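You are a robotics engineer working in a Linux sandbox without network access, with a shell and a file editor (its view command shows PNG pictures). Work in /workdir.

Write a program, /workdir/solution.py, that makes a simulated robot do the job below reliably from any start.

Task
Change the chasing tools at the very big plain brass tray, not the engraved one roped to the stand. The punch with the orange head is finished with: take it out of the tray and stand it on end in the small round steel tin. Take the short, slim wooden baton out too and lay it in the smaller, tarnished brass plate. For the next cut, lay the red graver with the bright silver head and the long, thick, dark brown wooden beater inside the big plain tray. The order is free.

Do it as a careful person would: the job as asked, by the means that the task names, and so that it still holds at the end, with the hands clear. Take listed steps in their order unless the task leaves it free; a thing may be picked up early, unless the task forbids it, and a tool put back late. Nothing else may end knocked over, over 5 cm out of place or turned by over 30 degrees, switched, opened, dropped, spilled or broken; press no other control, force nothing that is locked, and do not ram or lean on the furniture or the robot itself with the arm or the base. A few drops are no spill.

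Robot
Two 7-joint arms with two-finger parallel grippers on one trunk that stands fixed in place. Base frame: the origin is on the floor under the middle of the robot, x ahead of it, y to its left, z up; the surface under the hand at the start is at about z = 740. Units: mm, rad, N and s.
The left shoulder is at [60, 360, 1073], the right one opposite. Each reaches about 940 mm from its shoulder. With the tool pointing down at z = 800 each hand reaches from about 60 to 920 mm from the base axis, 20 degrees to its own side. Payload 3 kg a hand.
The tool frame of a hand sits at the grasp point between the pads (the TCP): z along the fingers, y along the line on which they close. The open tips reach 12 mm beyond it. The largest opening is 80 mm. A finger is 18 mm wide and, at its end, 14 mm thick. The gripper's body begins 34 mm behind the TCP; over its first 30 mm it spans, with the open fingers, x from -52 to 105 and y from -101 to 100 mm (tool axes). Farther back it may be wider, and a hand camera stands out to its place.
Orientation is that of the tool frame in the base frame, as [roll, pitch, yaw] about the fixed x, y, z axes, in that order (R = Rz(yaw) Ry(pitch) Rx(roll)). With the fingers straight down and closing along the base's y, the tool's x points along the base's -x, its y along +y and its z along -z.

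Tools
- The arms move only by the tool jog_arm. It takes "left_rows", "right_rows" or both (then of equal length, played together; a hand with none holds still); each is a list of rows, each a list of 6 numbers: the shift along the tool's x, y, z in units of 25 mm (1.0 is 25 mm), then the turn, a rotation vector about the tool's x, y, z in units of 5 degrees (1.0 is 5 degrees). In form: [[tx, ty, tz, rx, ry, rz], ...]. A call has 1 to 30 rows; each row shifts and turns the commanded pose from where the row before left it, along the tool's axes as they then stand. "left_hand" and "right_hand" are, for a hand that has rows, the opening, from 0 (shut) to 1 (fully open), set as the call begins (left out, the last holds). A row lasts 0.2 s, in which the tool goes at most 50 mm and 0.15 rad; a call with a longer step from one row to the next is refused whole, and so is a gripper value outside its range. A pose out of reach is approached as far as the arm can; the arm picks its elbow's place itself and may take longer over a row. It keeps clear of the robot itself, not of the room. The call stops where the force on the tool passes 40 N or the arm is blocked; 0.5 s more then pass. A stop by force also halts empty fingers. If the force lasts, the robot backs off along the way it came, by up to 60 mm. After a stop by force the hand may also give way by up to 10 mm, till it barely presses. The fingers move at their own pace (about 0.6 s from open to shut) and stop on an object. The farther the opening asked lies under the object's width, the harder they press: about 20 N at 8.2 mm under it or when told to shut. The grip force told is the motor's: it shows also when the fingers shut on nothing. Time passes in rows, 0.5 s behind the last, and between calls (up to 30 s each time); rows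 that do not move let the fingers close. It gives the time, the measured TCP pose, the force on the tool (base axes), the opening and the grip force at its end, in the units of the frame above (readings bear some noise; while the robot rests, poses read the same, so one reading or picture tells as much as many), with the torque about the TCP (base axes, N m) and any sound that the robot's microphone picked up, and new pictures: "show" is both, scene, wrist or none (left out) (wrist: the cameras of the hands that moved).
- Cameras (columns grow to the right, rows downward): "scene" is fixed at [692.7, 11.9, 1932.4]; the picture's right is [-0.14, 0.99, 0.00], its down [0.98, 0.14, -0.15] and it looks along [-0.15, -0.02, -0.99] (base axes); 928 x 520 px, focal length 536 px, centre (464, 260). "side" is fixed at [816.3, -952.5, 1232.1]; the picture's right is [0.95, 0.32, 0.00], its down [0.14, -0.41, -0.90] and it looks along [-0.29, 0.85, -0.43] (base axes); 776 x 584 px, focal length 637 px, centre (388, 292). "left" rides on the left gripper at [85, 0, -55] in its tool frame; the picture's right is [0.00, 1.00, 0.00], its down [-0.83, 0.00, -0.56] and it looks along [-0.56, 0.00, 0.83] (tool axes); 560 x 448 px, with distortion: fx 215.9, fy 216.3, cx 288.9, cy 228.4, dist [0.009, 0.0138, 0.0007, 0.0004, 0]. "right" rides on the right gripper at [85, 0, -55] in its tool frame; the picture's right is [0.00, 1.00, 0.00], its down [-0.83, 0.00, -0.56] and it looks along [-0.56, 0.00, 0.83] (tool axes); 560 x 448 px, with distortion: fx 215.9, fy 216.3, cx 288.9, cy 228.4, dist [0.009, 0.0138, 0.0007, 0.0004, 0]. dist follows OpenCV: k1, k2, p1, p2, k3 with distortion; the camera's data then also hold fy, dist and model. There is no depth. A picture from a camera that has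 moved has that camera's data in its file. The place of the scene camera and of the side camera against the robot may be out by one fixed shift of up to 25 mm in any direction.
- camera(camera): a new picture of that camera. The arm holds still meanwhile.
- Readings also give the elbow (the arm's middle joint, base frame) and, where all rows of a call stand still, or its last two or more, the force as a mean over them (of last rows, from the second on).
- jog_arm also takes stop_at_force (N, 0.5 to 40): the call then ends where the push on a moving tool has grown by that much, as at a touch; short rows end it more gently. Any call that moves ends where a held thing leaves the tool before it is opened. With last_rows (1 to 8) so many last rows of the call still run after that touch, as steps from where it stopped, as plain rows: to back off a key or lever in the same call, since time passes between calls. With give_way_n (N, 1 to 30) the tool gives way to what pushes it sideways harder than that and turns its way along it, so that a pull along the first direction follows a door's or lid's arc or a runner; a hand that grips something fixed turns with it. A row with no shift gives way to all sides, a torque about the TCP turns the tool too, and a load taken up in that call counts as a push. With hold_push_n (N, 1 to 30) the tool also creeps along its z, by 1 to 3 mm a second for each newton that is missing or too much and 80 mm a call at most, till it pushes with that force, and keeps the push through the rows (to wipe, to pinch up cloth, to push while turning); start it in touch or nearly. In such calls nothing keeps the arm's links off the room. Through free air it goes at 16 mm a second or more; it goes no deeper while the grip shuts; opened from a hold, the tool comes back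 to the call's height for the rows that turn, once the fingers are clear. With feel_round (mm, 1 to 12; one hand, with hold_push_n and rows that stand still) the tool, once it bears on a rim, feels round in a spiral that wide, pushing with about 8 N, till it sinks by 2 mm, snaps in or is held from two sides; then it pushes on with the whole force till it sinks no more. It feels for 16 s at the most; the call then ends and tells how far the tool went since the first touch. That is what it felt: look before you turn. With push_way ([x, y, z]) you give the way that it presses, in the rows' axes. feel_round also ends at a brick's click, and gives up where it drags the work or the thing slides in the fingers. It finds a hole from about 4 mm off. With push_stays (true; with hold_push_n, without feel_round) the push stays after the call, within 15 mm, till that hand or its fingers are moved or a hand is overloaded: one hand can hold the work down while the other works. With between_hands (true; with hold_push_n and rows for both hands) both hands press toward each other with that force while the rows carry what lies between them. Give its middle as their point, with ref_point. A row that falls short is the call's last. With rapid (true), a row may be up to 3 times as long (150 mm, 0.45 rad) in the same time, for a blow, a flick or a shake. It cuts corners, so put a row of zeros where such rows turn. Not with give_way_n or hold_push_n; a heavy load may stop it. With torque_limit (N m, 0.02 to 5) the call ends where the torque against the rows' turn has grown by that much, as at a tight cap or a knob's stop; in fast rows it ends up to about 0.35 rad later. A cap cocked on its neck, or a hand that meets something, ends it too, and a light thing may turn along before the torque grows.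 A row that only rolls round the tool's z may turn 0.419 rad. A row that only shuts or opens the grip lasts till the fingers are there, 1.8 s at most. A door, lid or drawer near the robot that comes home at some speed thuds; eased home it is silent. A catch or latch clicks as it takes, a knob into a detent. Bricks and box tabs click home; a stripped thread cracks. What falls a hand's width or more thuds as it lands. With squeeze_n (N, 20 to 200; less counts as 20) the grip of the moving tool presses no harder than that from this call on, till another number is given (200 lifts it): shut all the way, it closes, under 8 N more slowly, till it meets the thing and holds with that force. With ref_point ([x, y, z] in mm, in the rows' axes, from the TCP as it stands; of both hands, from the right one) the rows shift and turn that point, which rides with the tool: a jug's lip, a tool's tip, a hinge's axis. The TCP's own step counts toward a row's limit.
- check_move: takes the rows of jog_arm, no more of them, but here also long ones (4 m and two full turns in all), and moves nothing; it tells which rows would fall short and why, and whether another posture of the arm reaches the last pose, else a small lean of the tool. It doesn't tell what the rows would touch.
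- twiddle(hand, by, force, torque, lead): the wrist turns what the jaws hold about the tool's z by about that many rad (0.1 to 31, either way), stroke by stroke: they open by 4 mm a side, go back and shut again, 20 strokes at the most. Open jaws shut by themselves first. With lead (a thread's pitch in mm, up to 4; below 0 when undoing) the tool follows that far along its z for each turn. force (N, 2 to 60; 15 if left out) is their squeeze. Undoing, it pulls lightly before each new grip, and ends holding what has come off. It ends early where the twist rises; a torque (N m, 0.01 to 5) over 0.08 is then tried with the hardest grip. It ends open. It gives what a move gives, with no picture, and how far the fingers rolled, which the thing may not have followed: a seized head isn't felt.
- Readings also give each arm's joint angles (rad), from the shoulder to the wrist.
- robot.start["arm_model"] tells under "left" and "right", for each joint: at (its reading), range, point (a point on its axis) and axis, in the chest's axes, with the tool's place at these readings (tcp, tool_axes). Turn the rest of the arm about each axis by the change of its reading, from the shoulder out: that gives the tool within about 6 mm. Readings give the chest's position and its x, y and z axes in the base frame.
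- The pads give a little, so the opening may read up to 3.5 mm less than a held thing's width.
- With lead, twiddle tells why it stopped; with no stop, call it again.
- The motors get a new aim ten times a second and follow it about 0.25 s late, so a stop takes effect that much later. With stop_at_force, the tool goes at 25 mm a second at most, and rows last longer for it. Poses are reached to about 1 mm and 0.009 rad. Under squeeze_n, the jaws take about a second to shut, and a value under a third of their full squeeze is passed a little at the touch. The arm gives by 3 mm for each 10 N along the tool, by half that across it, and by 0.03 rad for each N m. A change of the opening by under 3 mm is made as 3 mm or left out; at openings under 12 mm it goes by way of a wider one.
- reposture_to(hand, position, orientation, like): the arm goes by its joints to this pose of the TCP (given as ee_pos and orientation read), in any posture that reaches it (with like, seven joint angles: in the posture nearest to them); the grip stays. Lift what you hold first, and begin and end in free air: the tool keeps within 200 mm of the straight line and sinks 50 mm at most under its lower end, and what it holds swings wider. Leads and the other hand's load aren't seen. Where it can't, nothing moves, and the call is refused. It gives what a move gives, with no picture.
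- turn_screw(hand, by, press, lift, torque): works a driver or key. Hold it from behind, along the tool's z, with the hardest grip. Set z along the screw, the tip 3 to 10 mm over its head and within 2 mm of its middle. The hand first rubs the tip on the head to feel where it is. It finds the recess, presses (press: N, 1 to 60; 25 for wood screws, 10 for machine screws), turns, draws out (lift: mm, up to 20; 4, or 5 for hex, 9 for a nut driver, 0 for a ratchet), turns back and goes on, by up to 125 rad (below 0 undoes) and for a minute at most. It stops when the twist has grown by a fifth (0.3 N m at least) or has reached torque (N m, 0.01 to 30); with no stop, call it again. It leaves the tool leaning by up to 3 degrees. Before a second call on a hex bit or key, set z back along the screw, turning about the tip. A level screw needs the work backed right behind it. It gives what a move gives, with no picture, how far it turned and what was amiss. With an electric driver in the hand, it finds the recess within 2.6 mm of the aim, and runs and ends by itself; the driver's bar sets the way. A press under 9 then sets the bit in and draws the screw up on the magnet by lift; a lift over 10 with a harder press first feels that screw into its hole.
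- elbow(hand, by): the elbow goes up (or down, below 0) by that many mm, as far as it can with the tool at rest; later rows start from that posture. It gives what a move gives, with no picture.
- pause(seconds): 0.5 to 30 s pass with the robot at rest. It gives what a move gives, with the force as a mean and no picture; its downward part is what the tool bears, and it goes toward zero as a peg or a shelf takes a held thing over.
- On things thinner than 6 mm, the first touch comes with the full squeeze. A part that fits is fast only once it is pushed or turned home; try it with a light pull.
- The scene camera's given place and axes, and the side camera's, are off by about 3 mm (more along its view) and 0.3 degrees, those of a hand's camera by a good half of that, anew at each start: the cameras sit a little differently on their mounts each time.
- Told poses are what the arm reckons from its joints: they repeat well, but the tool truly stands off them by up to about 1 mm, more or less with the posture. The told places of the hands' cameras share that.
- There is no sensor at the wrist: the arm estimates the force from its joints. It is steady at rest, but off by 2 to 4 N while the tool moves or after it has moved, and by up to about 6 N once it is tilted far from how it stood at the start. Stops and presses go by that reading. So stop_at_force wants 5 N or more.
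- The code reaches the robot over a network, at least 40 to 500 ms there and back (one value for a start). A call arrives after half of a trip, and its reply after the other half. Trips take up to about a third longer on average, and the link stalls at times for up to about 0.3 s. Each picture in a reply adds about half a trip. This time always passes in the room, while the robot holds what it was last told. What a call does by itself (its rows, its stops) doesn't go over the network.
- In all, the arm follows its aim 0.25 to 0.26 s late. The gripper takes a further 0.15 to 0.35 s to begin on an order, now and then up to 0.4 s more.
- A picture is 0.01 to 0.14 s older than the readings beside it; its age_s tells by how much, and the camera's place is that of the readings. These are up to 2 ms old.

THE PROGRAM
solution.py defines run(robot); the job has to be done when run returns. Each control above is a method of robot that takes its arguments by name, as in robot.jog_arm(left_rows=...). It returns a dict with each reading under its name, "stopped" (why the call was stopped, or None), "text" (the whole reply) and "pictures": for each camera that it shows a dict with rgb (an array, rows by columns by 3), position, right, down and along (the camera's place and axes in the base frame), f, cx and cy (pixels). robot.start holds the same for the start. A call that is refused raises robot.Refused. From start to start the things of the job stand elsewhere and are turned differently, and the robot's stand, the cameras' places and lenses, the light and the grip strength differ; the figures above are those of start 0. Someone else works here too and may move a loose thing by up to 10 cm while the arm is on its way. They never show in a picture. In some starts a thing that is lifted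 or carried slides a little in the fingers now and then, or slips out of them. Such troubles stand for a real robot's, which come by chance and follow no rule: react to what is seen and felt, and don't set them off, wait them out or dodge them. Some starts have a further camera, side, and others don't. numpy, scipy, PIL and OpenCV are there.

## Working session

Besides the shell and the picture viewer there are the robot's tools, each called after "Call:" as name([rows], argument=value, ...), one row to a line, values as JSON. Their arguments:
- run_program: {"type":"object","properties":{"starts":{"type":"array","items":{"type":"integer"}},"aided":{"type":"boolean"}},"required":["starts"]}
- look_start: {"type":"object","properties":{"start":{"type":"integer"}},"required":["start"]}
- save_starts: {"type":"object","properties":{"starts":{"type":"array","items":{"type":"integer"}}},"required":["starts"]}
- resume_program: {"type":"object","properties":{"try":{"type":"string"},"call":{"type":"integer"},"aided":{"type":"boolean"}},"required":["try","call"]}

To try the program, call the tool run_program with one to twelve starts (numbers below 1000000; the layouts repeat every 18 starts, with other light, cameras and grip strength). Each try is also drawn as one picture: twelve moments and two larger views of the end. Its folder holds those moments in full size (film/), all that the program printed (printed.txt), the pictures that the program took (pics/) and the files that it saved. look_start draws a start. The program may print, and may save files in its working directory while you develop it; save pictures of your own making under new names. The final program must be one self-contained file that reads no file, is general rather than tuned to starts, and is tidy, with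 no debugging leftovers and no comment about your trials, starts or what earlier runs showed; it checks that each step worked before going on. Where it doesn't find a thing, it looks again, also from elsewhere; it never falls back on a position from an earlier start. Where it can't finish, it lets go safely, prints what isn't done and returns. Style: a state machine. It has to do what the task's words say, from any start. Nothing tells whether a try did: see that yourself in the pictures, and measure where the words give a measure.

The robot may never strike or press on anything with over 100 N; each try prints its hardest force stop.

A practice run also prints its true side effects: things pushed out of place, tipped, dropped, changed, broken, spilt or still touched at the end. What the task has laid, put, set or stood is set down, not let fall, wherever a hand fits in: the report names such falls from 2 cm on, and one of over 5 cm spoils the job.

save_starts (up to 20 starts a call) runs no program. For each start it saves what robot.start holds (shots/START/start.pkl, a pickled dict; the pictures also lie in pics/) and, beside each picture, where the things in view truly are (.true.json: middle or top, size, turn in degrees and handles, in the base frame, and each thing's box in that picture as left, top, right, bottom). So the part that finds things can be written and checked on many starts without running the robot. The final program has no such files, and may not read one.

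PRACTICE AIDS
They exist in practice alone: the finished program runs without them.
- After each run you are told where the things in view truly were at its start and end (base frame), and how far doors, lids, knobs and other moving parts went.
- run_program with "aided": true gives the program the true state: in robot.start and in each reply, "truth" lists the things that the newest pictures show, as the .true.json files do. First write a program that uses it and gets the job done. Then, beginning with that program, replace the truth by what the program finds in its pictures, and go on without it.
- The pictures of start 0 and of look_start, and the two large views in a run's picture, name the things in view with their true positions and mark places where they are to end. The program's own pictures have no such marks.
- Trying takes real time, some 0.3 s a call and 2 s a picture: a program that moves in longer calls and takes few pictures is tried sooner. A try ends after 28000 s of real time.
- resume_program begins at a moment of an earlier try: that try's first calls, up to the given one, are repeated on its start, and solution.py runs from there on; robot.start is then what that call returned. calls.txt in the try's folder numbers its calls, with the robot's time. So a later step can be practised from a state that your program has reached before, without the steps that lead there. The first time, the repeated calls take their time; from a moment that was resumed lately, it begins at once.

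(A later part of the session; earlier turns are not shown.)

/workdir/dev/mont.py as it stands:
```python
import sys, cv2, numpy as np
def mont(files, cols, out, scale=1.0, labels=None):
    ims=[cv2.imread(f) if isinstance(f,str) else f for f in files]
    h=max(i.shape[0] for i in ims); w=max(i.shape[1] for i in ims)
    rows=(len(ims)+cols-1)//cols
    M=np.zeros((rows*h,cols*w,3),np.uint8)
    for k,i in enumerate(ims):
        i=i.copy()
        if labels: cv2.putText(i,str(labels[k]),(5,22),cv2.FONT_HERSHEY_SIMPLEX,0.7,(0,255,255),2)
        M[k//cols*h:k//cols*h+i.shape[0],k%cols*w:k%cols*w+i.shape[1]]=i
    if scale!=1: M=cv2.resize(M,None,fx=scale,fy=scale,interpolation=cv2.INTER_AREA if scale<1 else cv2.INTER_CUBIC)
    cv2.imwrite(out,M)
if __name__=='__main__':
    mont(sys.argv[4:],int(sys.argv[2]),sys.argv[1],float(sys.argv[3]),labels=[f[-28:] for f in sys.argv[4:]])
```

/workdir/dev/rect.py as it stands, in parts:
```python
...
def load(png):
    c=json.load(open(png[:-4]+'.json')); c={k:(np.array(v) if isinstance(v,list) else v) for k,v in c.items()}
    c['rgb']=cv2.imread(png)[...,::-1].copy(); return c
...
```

View /workdir/runs/066_start173395/film.png

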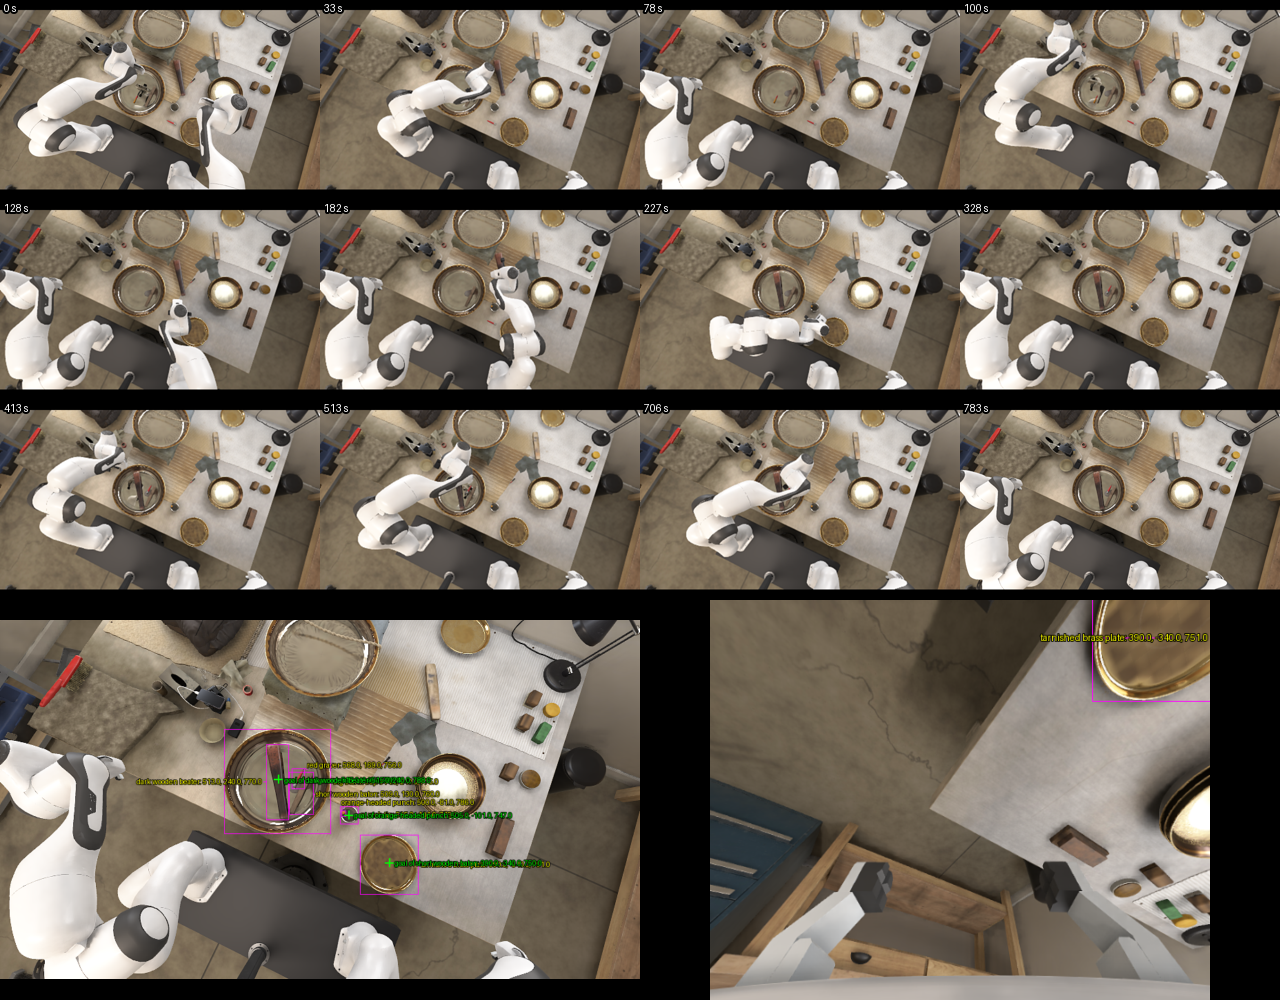

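```bash
cd /workdir; python3 - <<'E'
import json,glob,numpy as np
for f in sorted(glob.glob('runs/066_start173395/pics/*.json'))[:60]:
    j=json.load(open(f)); print(f.split('/')[-1][:-5],*np.round(j['position']).astype(int),end=' | ')
E
P=runs/066_start173395/pics; python3 dev/mont.py v/a.png 3 1.0 $P/000_left.png $(ls $P/*.png | sed -n 5,12p)
```

```text
000_left 506 291 1085 | 000_right 469 -299 1147 | 000_scene 353 -35 1905 | 000_side 123 808 1300 | 003_left 372 380 1176 | 006_left 481 139 1164 | 010_right 372 -340 1175 | 012_right 521 -80 1162 | 019_left 504 125 1011 | 026_left 307 247 999 | 033_left 307 212 1000 | 038_left 522 455 1175 | 041_left 363 39 1181 | 045_right 502 -434 1175 | 047_right 383 -39 1181 | 054_left 508 124 1012 | 061_left 593 419 1012 | 068_left 534 429 1010 | 076_right 435 177 1043 | 078_right 438 240 933 | 090_right 474 -194 979 | 092_right 538 -181 928 | 107_right 507 -101 1000 | 113_right 803 45 1032 | 115_right 822 -8 973 | 127_right 565 274 970 | 138_right 566 274 1023 | 144_left 344 -50 1003 | 146_left 398 -73 914 | 156_left 612 164 960 | 165_left 613 164 1016 | 169_left 372 379 1176 | 171_left 480 141 1163 | 174_right 373 -341 1175 | 176_right 521 -80 1162 | 182_left 509 126 1010 | 188_left 307 254 1000 | 195_left 314 279 1000 | 201_left 510 234 1010 | 208_left 565 165 1012 | 212_left 522 453 1176 | 214_left 363 40 1182 | 218_right 502 -434 1175 | 220_right 382 -40 1181 | 225_left 511 130 1011 | 232_left 610 59 1015 | 237_left 404 191 1008 | 240_left 372 380 1175 | 243_left 480 140 1162 | 246_right 372 -340 1175 | 248_right 520 -81 1162 | 254_left 508 126 1012 | 260_left 306 248 999 | 266_left 520 438 1008 | 273_left 566 164 1013 | 277_left 521 455 1176 | 279_left 362 39 1181 | 282_right 501 -436 1175 | 285_right 382 -40 1181 | 290_left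 508 124 1012 | 
```

View /workdir/v/a.png

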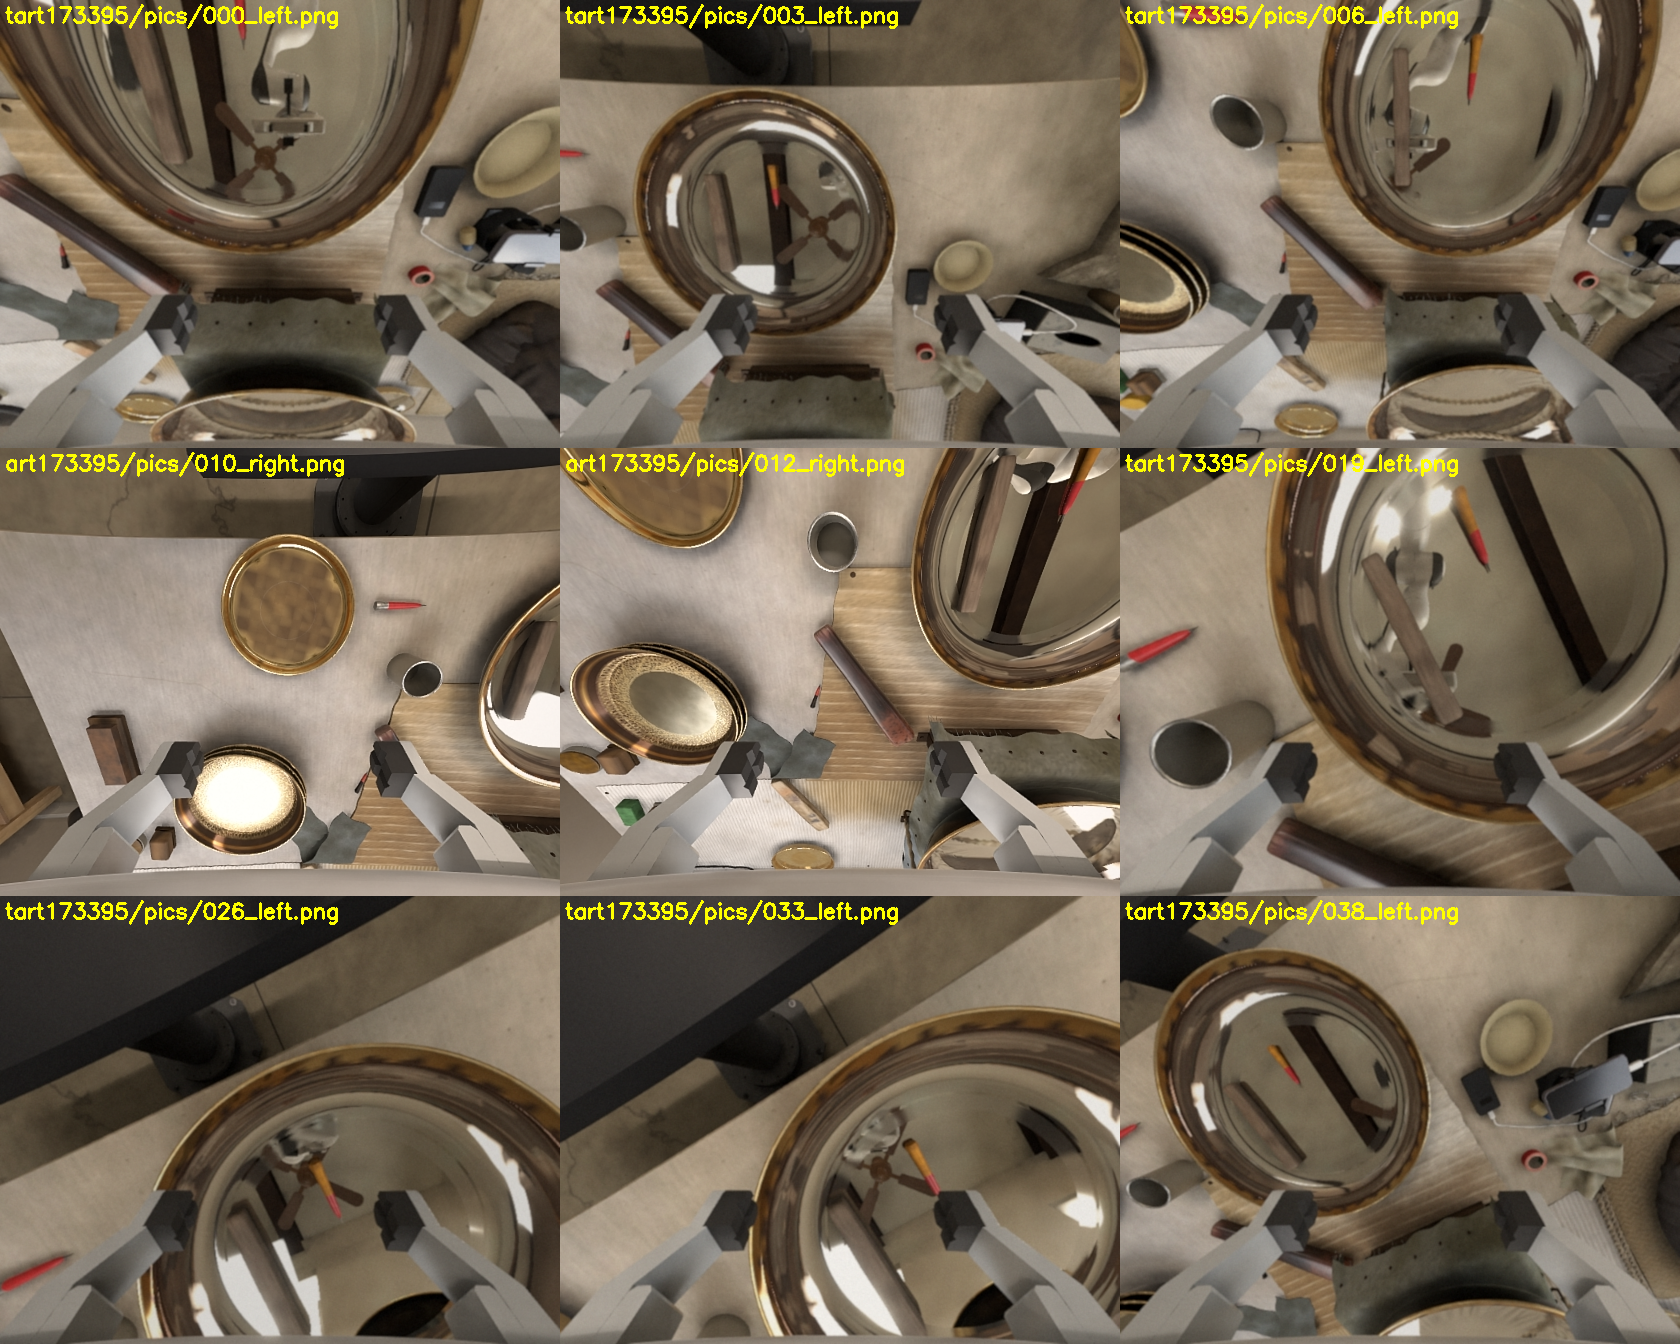

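```bash
cd /workdir && ls && ls dev src && cmp solution.py dev/final_v4.py && wc -l solution.py src/*.py && cat src/a_things.py
```

```text
__pycache__
dev
pics
runs
shots
solution.py
src
start0
v
dev:
aimpics.py
base.py
build.sh
c_truth.py
cal.py
cover.py
data.py
e1.py
e2.py
e3.py
e4.py
e5.py
ed.py
final_v1.py
final_v2.py
final_v3.py
final_v4.py
gap.py
geo.py
hold.py
hold2.py
holdfit.py
holdfit2.py
holdstat.py
k2.py
kin.py
mc.py
mc2.py
mont.py
moved.py
ov.py
p1.py
plantest.py
probe.sh
probe2.sh
punchpics.py
reach.py
rect.py
restest.py
restest2.py
ring.py
show.py
src_before_stance
stat.py
summ.py
t1.py
t2.py
t3.py
t5.py
tinshare.py
vis.py
x5.py
x6.py
z_bias.py
z_fresh.py
z_log.py
z_move.py
z_probe.py
z_probe2.py
z_probe3.py
z_slip.py
z_stance.py

src:
a_things.py
b_arm.py
c_vision.py
d_plan.py
e_job.py
  1373 solution.py
   184 src/a_things.py
   266 src/b_arm.py
   318 src/c_vision.py
   220 src/d_plan.py
   385 src/e_job.py
  2746 total
"""Change the chasing tools at the big plain brass tray.

The punch goes on end into the tin, the baton into the tarnished plate, the
graver and the beater into the tray.  Lengths are mm and angles are degrees,
in the robot's base frame, unless a comment says otherwise.
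"""
import collections
import copy
import enum
import itertools
from dataclasses import dataclass, field, replace

import cv2
import numpy as np
from scipy import ndimage
from scipy.spatial.transform import Rotation

TABLE = 740.0
GROUND = TABLE + 4.0        # what lies in the open is on the bare bench or on its thin mat
UP = np.array([0.0, 0.0, 1.0])
HANDS = ("left", "right")


def unit(vector):
    return vector / np.linalg.norm(vector, axis=-1, keepdims=True)


def heading(yaw):
    return np.array([np.cos(np.radians(yaw)), np.sin(np.radians(yaw)), 0.0])


def bearing(vector):
    return float(np.degrees(np.arctan2(vector[1], vector[0])))


def wrap(angle):
    return (angle + 180.0) % 360.0 - 180.0


def apart(a, b):
    """Distance in the plane of the bench."""
    return np.linalg.norm(np.asarray(a)[..., :2] - np.asarray(b)[..., :2], axis=-1)


# ---------------------------------------------------------------- the things

@dataclass(frozen=True, eq=False)
class Vessel:
    """A round vessel; wall lists (radius, height) from the floor's edge to the rim."""
    name: str
    wall: tuple

    @property
    def floor_radius(self):
        return self.wall[0][0]

    @property
    def floor(self):
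        return self.wall[0][1]

    @property
    def radius(self):
        return self.wall[-1][0]

    @property
    def height(self):
        return self.wall[-1][1]


@dataclass(frozen=True, eq=False)
class Rod:
    """A tool; widths and heights are those at its handle end and its working end."""
    name: str
    length: float
    widths: tuple
    heights: tuple
    home: Vessel

    def width(self, along):
        return np.interp(along, (-self.length / 2, self.length / 2), self.widths)

    def height(self, along):
        return np.interp(along, (-self.length / 2, self.length / 2), self.heights)


TRAY = Vessel("big plain tray", ((165, 9.5), (179, 16), (194, 28), (209, 55), (221, 65), (230, 65)))
PLATE = Vessel("tarnished plate", ((106, 7), (114, 19), (118, 23), (121.5, 23)))
TIN = Vessel("steel tin", ((30.5, 4), (31, 70), (33.5, 70)))
PUNCH = Rod("orange-headed punch", 86, (14, 7), (14, 7), TIN)
BATON = Rod("short baton", 197, (26, 26), (20, 20), PLATE)
GRAVER = Rod("red graver", 98, (16, 8), (16, 8), TRAY)
BEATER = Rod("dark beater", 333, (36, 58), (26, 40), TRAY)
VESSELS = (TRAY, PLATE, TIN)
RODS = (BATON, PUNCH, BEATER, GRAVER)


@dataclass
class Spot:
    """Where a thing is: the middle of its underside, its heading and the slope under it."""
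    at: np.ndarray
    yaw: float = 0.0
    slope: np.ndarray = field(default_factory=lambda: np.zeros(2))
    on_end: bool = False

    def level(self, points):
        """Height of the underside's plane at these points."""
        return self.at[2] + (np.asarray(points)[..., :2] - self.at[:2]) @ self.slope

    def along(self, distance):
        points = self.at + np.multiply.outer(distance, heading(self.yaw))
        points[..., 2] = self.level(points)
        return points

    def turned(self, angle, pivot):
        """The same rod, turned about a place on it."""
        return replace(self, at=self.along(pivot) - pivot * heading(self.yaw + angle), yaw=self.yaw + angle)


class Bench(dict):
    """What is known of the bench: a Spot for each thing that has been found."""

    def vessel_at(self, point):
        for vessel in VESSELS:
            if vessel in self and apart(point, self[vessel].at) < vessel.radius:
                return vessel
        return None

    def rest(self, point, yaw):
        """The Spot of a rod that lies flat with its middle over this point."""
        vessel = self.vessel_at(point)
        if vessel is None:
            return Spot(np.array([point[0], point[1], GROUND]), yaw)
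        base = self[vessel]
        return Spot(np.array([point[0], point[1], base.level(point) + vessel.floor]), yaw, base.slope)

    def shift(self, thing, spot):
        """Note a thing's new place; what lies in it goes along."""
        for rod in RODS:
            if rod in self and self.vessel_at(self[rod].at) is thing:
                self[rod] = replace(self[rod], at=self[rod].at + spot.at - self[thing].at)
        self[thing] = spot

    def is_home(self, rod):
        if rod not in self or rod.home not in self:
            return False
        spot = self[rod]
        if rod is PUNCH:
            return spot.on_end
        ends = spot.along(np.array([-0.5, 0.5]) * rod.length)
        return apart(ends, self[rod.home].at).max() < (rod.home.floor_radius + rod.home.radius) / 2

    def clearance(self, points, ignore=()):
        """Least distance of the points from the vessels' walls and from the rods."""
        least = np.inf
        for thing, spot in self.items():
            if thing in ignore:
                continue
            if isinstance(thing, Vessel):
                table = WALL_DISTANCE[thing]
                radius = np.clip(apart(points, spot.at), 0, table.shape[1] - 1).astype(int)
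                height = np.clip(points[:, 2] - spot.level(points), 0, table.shape[0] - 1).astype(int)
                distance = table[height, radius]
            elif spot.on_end:
                distance = np.hypot(np.maximum(apart(points, spot.at) - TIN.radius, 0),
                                    np.maximum(points[:, 2] - spot.at[2] - thing.length, 0))
            else:
                along = (points - spot.at) @ heading(spot.yaw)
                across = (points - spot.at) @ heading(spot.yaw + 90)
                outside = (np.abs(along) - thing.length / 2, np.abs(across) - thing.width(along) / 2,
                           points[:, 2] - spot.level(points) - thing.height(along))
                distance = np.linalg.norm(np.maximum(outside, 0), axis=0)
            least = min(least, float(distance.min()))
        return least


def wall_distance(vessel, margin=60):
    """Table of the distance from a vessel's wall, by height and radius."""
    free = np.ones((int(vessel.height) + margin, int(vessel.radius) + margin), np.uint8)
    outline = [(vessel.floor_radius, 0), *vessel.wall, (vessel.radius, 0)]
    cv2.fillPoly(free, [np.rint(outline).astype(np.int32)], 0)
    return ndimage.distance_transform_edt(free)


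WALL_DISTANCE = {vessel: wall_distance(vessel) for vessel in VESSELS}
```

```bash
cd /workdir && cat src/c_vision.py
```

```text
# -------------------------------------------------------------------- seeing

@dataclass(frozen=True)
class Tint:
    """A surface colour: it lies between two points (log red/green, log green/blue)."""
    pale: tuple
    deep: tuple
    spread: float
    lightness: tuple = (-9.0, 9.0)      # log, against the picture's median

    def likeness(self, colour):
        offset, way = colour[..., :2] - np.float32(self.pale), np.float32(self.deep) - np.float32(self.pale)
        offset -= np.clip(offset @ way / (way @ way), 0, 1)[..., None] * way
        shade = colour[..., 2] - np.clip(colour[..., 2], *self.lightness)
        return np.exp(-0.5 * (np.sum(offset ** 2, -1) / self.spread ** 2 + (shade / 0.2) ** 2))


ORANGE = Tint((0.27, 0.5), (0.39, 1.05), 0.07)
RED = Tint((0.65, -0.02), (1.25, -0.09), 0.11)
SILVER = Tint((-0.05, -0.06), (0.03, 0.06), 0.04, (-0.4, 9))
WOOD = Tint((0.06, 0.05), (0.15, 0.16), 0.02, (-0.55, 0.3))
DARK_WOOD = Tint((-0.04, -0.11), (0.18, 0.02), 0.035)
RUST = Tint((0.12, -0.03), (0.45, 0.2), 0.04)
BRASS = Tint((0.16, 0.22), (0.17, 0.36), 0.035)
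GOLD = Tint((0.24, 0.42), (0.33, 0.62), 0.06)
SHADED_STEEL = Tint((0.0, 0.03), (0.08, 0.18), 0.05, (-9, -0.45))


@dataclass
class Pattern:
    """What a thing looks like, as points in its own frame: along, across, up."""
    patches: list           # (tint, points, weight): where a colour is, or is not
    outline: np.ndarray     # points on its edges
    normals: np.ndarray     # the way outward at each
    girth: np.ndarray       # half the thing's height at each
    roundness: float        # of its section, from 0 (square) to 1
    cell: float             # of the coarse search
    least: float            # the score that tells that it is there
    glimpse: float          # the least share of its outline to judge by


@dataclass(order=True)
class Sighting:
    fit: float              # the score over the pattern's least
    spot: Spot = field(compare=False)


def rod_pattern(profile, roundness, bands, least):
    """profile lists (along, width, height); bands lists (tint, from, to, weight), the middle's first."""
    stations, widths, heights = np.array(profile, float).T
    length, margin = np.ptp(stations), 0.3 * widths.max() + 2

    def points(along, across, beyond, up):
        along, across = (grid.ravel() for grid in np.meshgrid(along, across))
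        across = across * np.interp(along, stations, widths) / 2 + np.sign(across) * beyond
        return np.c_[along, across, up * np.interp(along, stations, heights)]

    patches = []
    for tint, first, last, weight in bands:
        inside = points(np.linspace(first + 1, last - 1, 14), (-0.6, 0, 0.6), 0, 0.8)
        past = points(np.array([first - margin, last + margin]), (-0.6, -0.2, 0.2, 0.6), 0, 0.5)
        beside = points(np.linspace(first, last, 12), (-1, 1), margin, 0.5)
        patches += [(tint, inside, weight)] + [(tint, np.vstack([past, beside]), -weight)] * (tint is not SILVER)
    sides = points(np.linspace(stations[0] + length / 40, stations[-1] - length / 40, 20), (-1, 1), 0, 0.5)
    blunt = [end for end, width in zip(stations[[0, -1]], widths[[0, -1]]) if width > 5]
    ends = points(np.array(blunt), np.linspace(-0.6, 0.6, 7), 0, 0.5)
    outline, normals = np.vstack([sides, ends]), np.sign(np.vstack([sides * [0, 1, 0], ends * [1, 0, 0]]))
    return Pattern(patches, outline, normals, outline[:, 2], roundness, length / 45, least, 0.5)


def circle(radius, height, count):
    angles = np.linspace(0, 2 * np.pi, count, endpoint=False)
    return np.c_[radius * np.cos(angles), radius * np.sin(angles), np.full(count, float(height))]


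def vessel_pattern(rim, patches, cell, least, glimpse):
    """rim is the (radius, height) of its plainest edge; patches lists (tint, radii, height, weight)."""
    patches = [(tint, np.vstack([circle(radius, height, 36) for radius in radii]), weight)
               for tint, radii, height, weight in patches]
    return Pattern(patches, circle(*rim, 90), circle(1, 0, 90), np.zeros(90), 0.0, cell, least, glimpse)


PATTERNS = {
    TRAY: vessel_pattern((226, 64), ((GOLD, (220,), 64, 0.5), (GOLD, (204, 236), 64, -0.5)), 4.0, 0.55, 0.13),
    PLATE: vessel_pattern((119, 19), ((BRASS, (35, 65, 90), 7, 0.5), (BRASS, (138,), 0, -0.5)), 3.5, 0.6, 0.3),
    TIN: vessel_pattern((31.6, 70.5), ((SHADED_STEEL, (12, 24), 70, 0.4),), 2.0, 0.62, 0.35),
    PUNCH: rod_pattern(((-41, 13.5, 14), (0, 11, 12), (20, 9, 11), (32, 3, 10)), 1.0,
                       ((ORANGE, -42, 1, 0.6), (RED, 1, 29, 0.4)), 1.0),
    GRAVER: rod_pattern(((-49, 15, 15), (-24, 14, 14), (28, 9, 11), (39, 2, 9)), 1.0,
                        ((RED, -25, 33, 0.8), (SILVER, -49, -25, 0.3)), 0.95),
    BATON: rod_pattern(((-98, 21, 21), (0, 25.5, 22), (98, 21, 21)), 0.3, ((WOOD, -98, 98, 1.0),), 0.95),
    BEATER: rod_pattern(((-168, 34, 26), (-60, 35, 30), (0, 42, 36), (60, 50, 37), (168, 57, 40)), 0.3,
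                        ((DARK_WOOD, -140, 50, 0.65), (RUST, 75, 166, 0.35)), 0.88),
}
PUNCH_BAND = (-0.2, 34.3)   # where the punch is red
TURN_DOUBT = 2.0            # so much of its seeming turn in the fingers may be the camera's error
WORK_AREA = np.array([[200.0, -680.0], [1080.0, 760.0]])
EDGE_SCALE = 0.1            # the change of colour per pixel that counts as half an edge


def log_colours(rgb):
    return np.log(cv2.GaussianBlur(rgb.astype(np.float32), (0, 0), 0.7) + 4)


def colour_cast(picture):
    """The cast of a hand's camera, from the white body of the hand at the foot of its picture."""
    white = np.median(log_colours(picture["rgb"])[-23:-3, 200:-200], axis=(0, 1))
    return white - white[1]


def edge_tensor(colour):
    """The structure tensor (xx, xy, yy) of a colour picture."""
    scaled = colour * np.float32([2, 2, 1])
    dx, dy = (cv2.Sobel(scaled, cv2.CV_32F, *order, scale=0.125) for order in ((1, 0), (0, 1)))
    return np.dstack([np.sum(a * b, -1) for a, b in ((dx, dx), (dx, dy), (dy, dy))])


class View:
    """A picture of a hand's camera, with the hand itself masked."""

    def __init__(self, picture, cast, pose, opening):
        self.pose = pose
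        self.position = np.array(picture["position"], float)
        self.axes = np.array([picture["right"], picture["down"], picture["along"]], float).T
        self.focal = np.array([picture["f"], picture.get("fy", picture["f"])])
        self.centre = np.array([picture["cx"], picture["cy"]])
        self.distortion = picture.get("dist", np.zeros(5))
        red, green, blue = np.moveaxis(log_colours(picture["rgb"]) - cast, -1, 0)
        self.colour = np.dstack([red - green, green - blue, green - np.median(green[:len(green) * 5 // 8])])
        self.edges = edge_tensor(self.colour)
        self.clear = np.zeros(green.shape, np.float32)
        self.clear[3:len(green) * 7 // 8, 3:-3] = 1
        finger = np.vstack([box_points((-11, 11), (-2, 17), (-10, 14)), box_points((-14, 14), (4, 36), (-36, -26))])
        finger[:, 1] += opening / 2
        self.clear *= self.mask(finger) * self.mask(finger * [1, -1, 1])

    def mask(self, shape):
        """0 where a convex shape, given in the tool's axes, is in the way; else 1."""
        points = self.pose.to_base(shape)
        pixels = np.clip(self.project(points[(points - self.position) @ self.axes[:, 2] > 15]), -2000, 2000)
        return cv2.fillConvexPoly(np.ones_like(self.clear), cv2.convexHull(pixels.astype(np.int32)), 0)

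    def past(self, hold):
        """The view with the hand's load masked too."""
        view = copy.copy(self)
        view.clear = self.clear * self.mask(hold.bulk())
        return view

    def project(self, points):
        local = (points - self.position) @ self.axes
        x, y = np.moveaxis(np.clip(local[..., :2] / np.maximum(local[..., 2:], 1e-3), -3, 3), -1, 0)
        k1, k2, p1, p2, k3 = self.distortion
        r2 = x * x + y * y
        gain = 1 + r2 * (k1 + r2 * (k2 + r2 * k3))
        bent = (x * gain + 2 * p1 * x * y + p2 * (r2 + 2 * x * x), y * gain + p1 * (r2 + 2 * y * y) + 2 * p2 * x * y)
        return (np.stack(bent, -1) * self.focal + self.centre).astype(np.float32)

    def sample(self, picture, points):
        """The picture's values at a 2-d array of points, and how well each point is seen, from 0 to 1."""
        pixels = self.project(points)
        steepness = np.maximum(unit(self.position - points)[..., 2], 0)
        seen = cv2.remap(self.clear, pixels, None, cv2.INTER_NEAREST) * steepness ** 3
        return cv2.remap(picture, pixels, None, cv2.INTER_LINEAR), seen.astype(np.float32)


def placed(points, trials, directions=False):
    """A thing's points in the base frame, for each trial (x, y, z, yaw, slope in x, slope in y)."""
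    x, y, z, yaw, slope_x, slope_y = trials.T[..., None]
    cos, sin = np.cos(np.radians(yaw)), np.sin(np.radians(yaw))
    dx, dy = cos * points[:, 0] - sin * points[:, 1], sin * points[:, 0] + cos * points[:, 1]
    turned = np.stack([dx, dy, points[:, 2] + slope_x * dx + slope_y * dy], -1)
    return turned if directions else turned + trials[:, None, :3]


def outline_match(pattern, view, trials):
    """How plainly an edge runs along the outline at each of its points, and how well these are seen."""
    points, normals = placed(pattern.outline, trials), placed(pattern.normals, trials, True)
    tangents, ray = np.cross(UP, normals), points - view.position
    slant = np.abs(np.sum(ray * normals, -1) / ray[..., 2])
    widening = (1 - pattern.roundness) * slant + pattern.roundness * (np.hypot(1, slant) - 1)
    points = points + (pattern.girth * widening)[..., None] * normals
    tensor, seen = view.sample(view.edges, points)
    u, v = np.moveaxis(unit(view.project(points + tangents) - view.project(points) + 1e-6), -1, 0)
    xx, xy, yy = np.moveaxis(tensor, -1, 0)
    crosswise, lengthwise = (np.sqrt(np.maximum(change, 0)) for change in (
        xx * v * v - 2 * xy * u * v + yy * u * u, xx * u * u + 2 * xy * u * v + yy * v * v))
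    return (crosswise - lengthwise) / (crosswise + lengthwise + EDGE_SCALE), seen


def match(pattern, views, trials):
    """The score of each trial placing, and the share of its outline that some view shows."""
    def mean(samples):
        values, seen = (np.concatenate(parts, axis=1) for parts in zip(*samples))
        return np.sum(values * seen, 1) / (np.sum(seen, 1) + 0.01 * seen.shape[1] / len(views))

    outlines = [outline_match(pattern, view, trials) for view in views]
    score = mean(outlines)
    for tint, points, weight in pattern.patches:
        samples = (view.sample(view.colour, placed(points, trials)) for view in views)
        score += weight * mean((tint.likeness(colour), seen) for colour, seen in samples)
    return score, np.mean(np.max([seen for _, seen in outlines], axis=0) > 0.05, axis=1)


def refine(pattern, views, start, spread, rounds=9):
    """Climb from a rough placing to the best one near it; returns it with its score and its share in view."""
    random, middle, spread = np.random.default_rng(0), np.array(start, float), np.array(spread, float)
    for _ in range(rounds):
        trials = middle + spread * random.standard_normal((120, len(middle)))
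        best = trials[np.argsort(match(pattern, views, trials)[0])[-12:]]
        middle, spread = best.mean(0), 0.4 * spread + 0.6 * best.std(0)
    return middle, *np.ravel(match(pattern, views, middle[None]))


def search(pattern, views, area, level, yaws, count):
    """The likeliest rough placings (x, y, yaw) in an area, from the views laid flat at the thing's height."""
    cell, reach = pattern.cell, np.abs(pattern.outline[:, :2]).max() + 40
    xs, ys = (np.arange(low - reach, high + reach, cell) for low, high in area.T)
    grid = np.stack([*np.meshgrid(xs, ys), np.full((len(ys), len(xs)), level + pattern.outline[:, 2].mean())], -1)
    tints = list(dict.fromkeys(tint for tint, _, _ in pattern.patches))
    layers, weights = 0, 0.02
    for view in views:
        colour, seen = view.sample(view.colour, grid)
        xx, xy, yy = np.moveaxis(cv2.GaussianBlur(edge_tensor(colour), (0, 0), 0.7), -1, 0)
        strength = xx + yy + EDGE_SCALE ** 2 / 2
        maps = [(xx - yy) / strength, 2 * xy / strength, *(tint.likeness(colour) for tint in tints)]
        layers, weights = layers + np.array(maps) * seen, weights + seen
    layers = layers / weights
    inside = np.all((grid[..., :2] >= area[0]) & (grid[..., :2] <= area[1]), axis=-1)
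    if len(yaws) > 1:
        inside &= ndimage.maximum_filter(layers[2], 5) > 0.4
    seeds, scores = np.flatnonzero(inside), []
    for yaw in yaws:
        trial = np.array([[0, 0, 0, yaw, 0, 0]], float)
        twice = 2 * np.arctan2(*placed(pattern.normals, trial, True)[0].T[1::-1])
        probes = [(0, pattern.outline, np.cos(twice)), (1, pattern.outline, np.sin(twice))]
        probes += [(2 + tints.index(tint), points, np.full(len(points), weight))
                   for tint, points, weight in pattern.patches]
        scores.append(0)
        for layer, points, weight in probes:
            offsets = np.rint(placed(points, trial)[0, :, :2] / cell).astype(int) @ [1, len(xs)]
            scores[-1] += layers[layer].take(seeds[:, None] + offsets) @ np.float32(weight / len(points))
    best = np.full(inside.shape, -9.0)
    best.flat[seeds] = np.max(scores, axis=0)
    peaks = np.flatnonzero((best == ndimage.maximum_filter(best, 9)).flat[seeds])
    return [(*grid.reshape(-1, 3)[seeds[k], :2], yaws[np.argmax([score[k] for score in scores])])
            for k in sorted(peaks, key=lambda k: -best.flat[seeds[k]])[:count]]


def orange_in_tin(view, tin, radii):
    """How orange the mouth of the tin looks, by radius and by degree round it."""
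    colour, seen = view.sample(view.colour, tin.at + np.stack([circle(radius, TIN.height, 360) for radius in radii]))
    return ORANGE.likeness(colour) * (seen > 0)


def stands_in_tin(views, tin):
    """Whether the punch's orange head shows in the mouth of the tin."""
    return any(orange_in_tin(view, tin, range(6, 31, 2)).mean() > 0.012 for view in views)


def slant_in_tin(view, tin):
    """In a view from straight above: where the punch's head points if it has slipped across the tin, else None."""
    if orange_in_tin(view, tin, range(2, 9)).mean() < 0.12:
        return None
    return bearing(orange_in_tin(view, tin, range(10, 21)).sum(0) @ circle(1, 0, 360))


def sightings(thing, views, bench, near=None):
    """Where the views may show the thing, on the whole bench or near a Spot; the best fit comes first."""
    if thing is PUNCH and TIN in bench and stands_in_tin(views, bench[TIN]):
        return [Sighting(np.inf, Spot(bench[TIN].at, on_end=True))]
    pattern, is_rod, stereo = PATTERNS[thing], isinstance(thing, Rod), len(views) > 1
    area = WORK_AREA if near is None else np.clip(near.at[:2] + [[-140], [140]], *WORK_AREA)
    yaws = np.arange(0, 360, 7.5) if is_rod else [0.0]
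    found = []
    for x, y, yaw in search(pattern, views, area, TABLE + 5 * is_rod, yaws, 3):
        start = bench.rest((x, y), yaw) if is_rod else Spot(np.array([x, y, TABLE]))
        if near is not None and not is_rod:
            start.slope = near.slope
        tilt = 0.02 * stereo * (thing is TRAY)
        spread = (pattern.cell, pattern.cell, 0, 3 * is_rod, tilt, tilt)
        for turn in (0, 180)[:1 + is_rod]:
            best, score, share = refine(pattern, views, (*start.at, yaw + turn, *start.slope), spread)
            if share > pattern.glimpse:
                found.append(Sighting(score / pattern.least, Spot(best[:3], wrap(best[3]), best[4:])))
    found.sort(reverse=True)
    return [one for k, one in enumerate(found) if all(apart(one.spot.at, other.spot.at) > 25 for other in found[:k])]


def share_in_view(thing, view, spot):
    return match(PATTERNS[thing], [view], np.array([[*spot.at, spot.yaw, *spot.slope]]))[1][0]


def inspect_punch(hold, view):
    """How the punch really sits in the fingers, from the ends of its red band; None if that is not seen.

    It can only slide along itself and turn about the line on which the jaws close.
    """
    jaws = np.array([0.0, 1.0, 0.0])
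    along = np.arange(-30, 80, 0.2)
    strip = hold.point(along) + np.multiply.outer(np.arange(-3, 3.1, 0.5), jaws)[:, None]
    colour, _ = view.sample(view.colour, view.pose.to_base(strip))
    runs, count = ndimage.label(np.max(colour[..., 0] - colour[..., 1], axis=0) > 0.35)
    if not count:
        return None
    band = along[runs == np.argmax(np.bincount(runs)[1:]) + 1]
    eye, pivot = (view.position - view.pose.at) @ view.pose.axes, hold.point(hold.grasp.along)
    normals = np.cross(hold.point(band[[0, -1]]) - eye, jaws)
    turns = np.arange(-40, 40, 0.5)
    ways = Rotation.from_rotvec(np.outer(turns, jaws), degrees=True).apply(hold.direction)
    reaches = normals @ (eye - pivot) / (ways @ normals.T)
    misfit = np.abs(reaches[:, 1] - reaches[:, 0] - np.ptp(PUNCH_BAND))
    if misfit.min() > 1:
        return None
    turn = turns[np.argmin(misfit)]
    best = np.searchsorted(turns, turn - np.clip(turn, -TURN_DOUBT, TURN_DOUBT))
    return replace(hold, middle=pivot + (reaches[best, 0] - PUNCH_BAND[0]) * ways[best], direction=ways[best])
```

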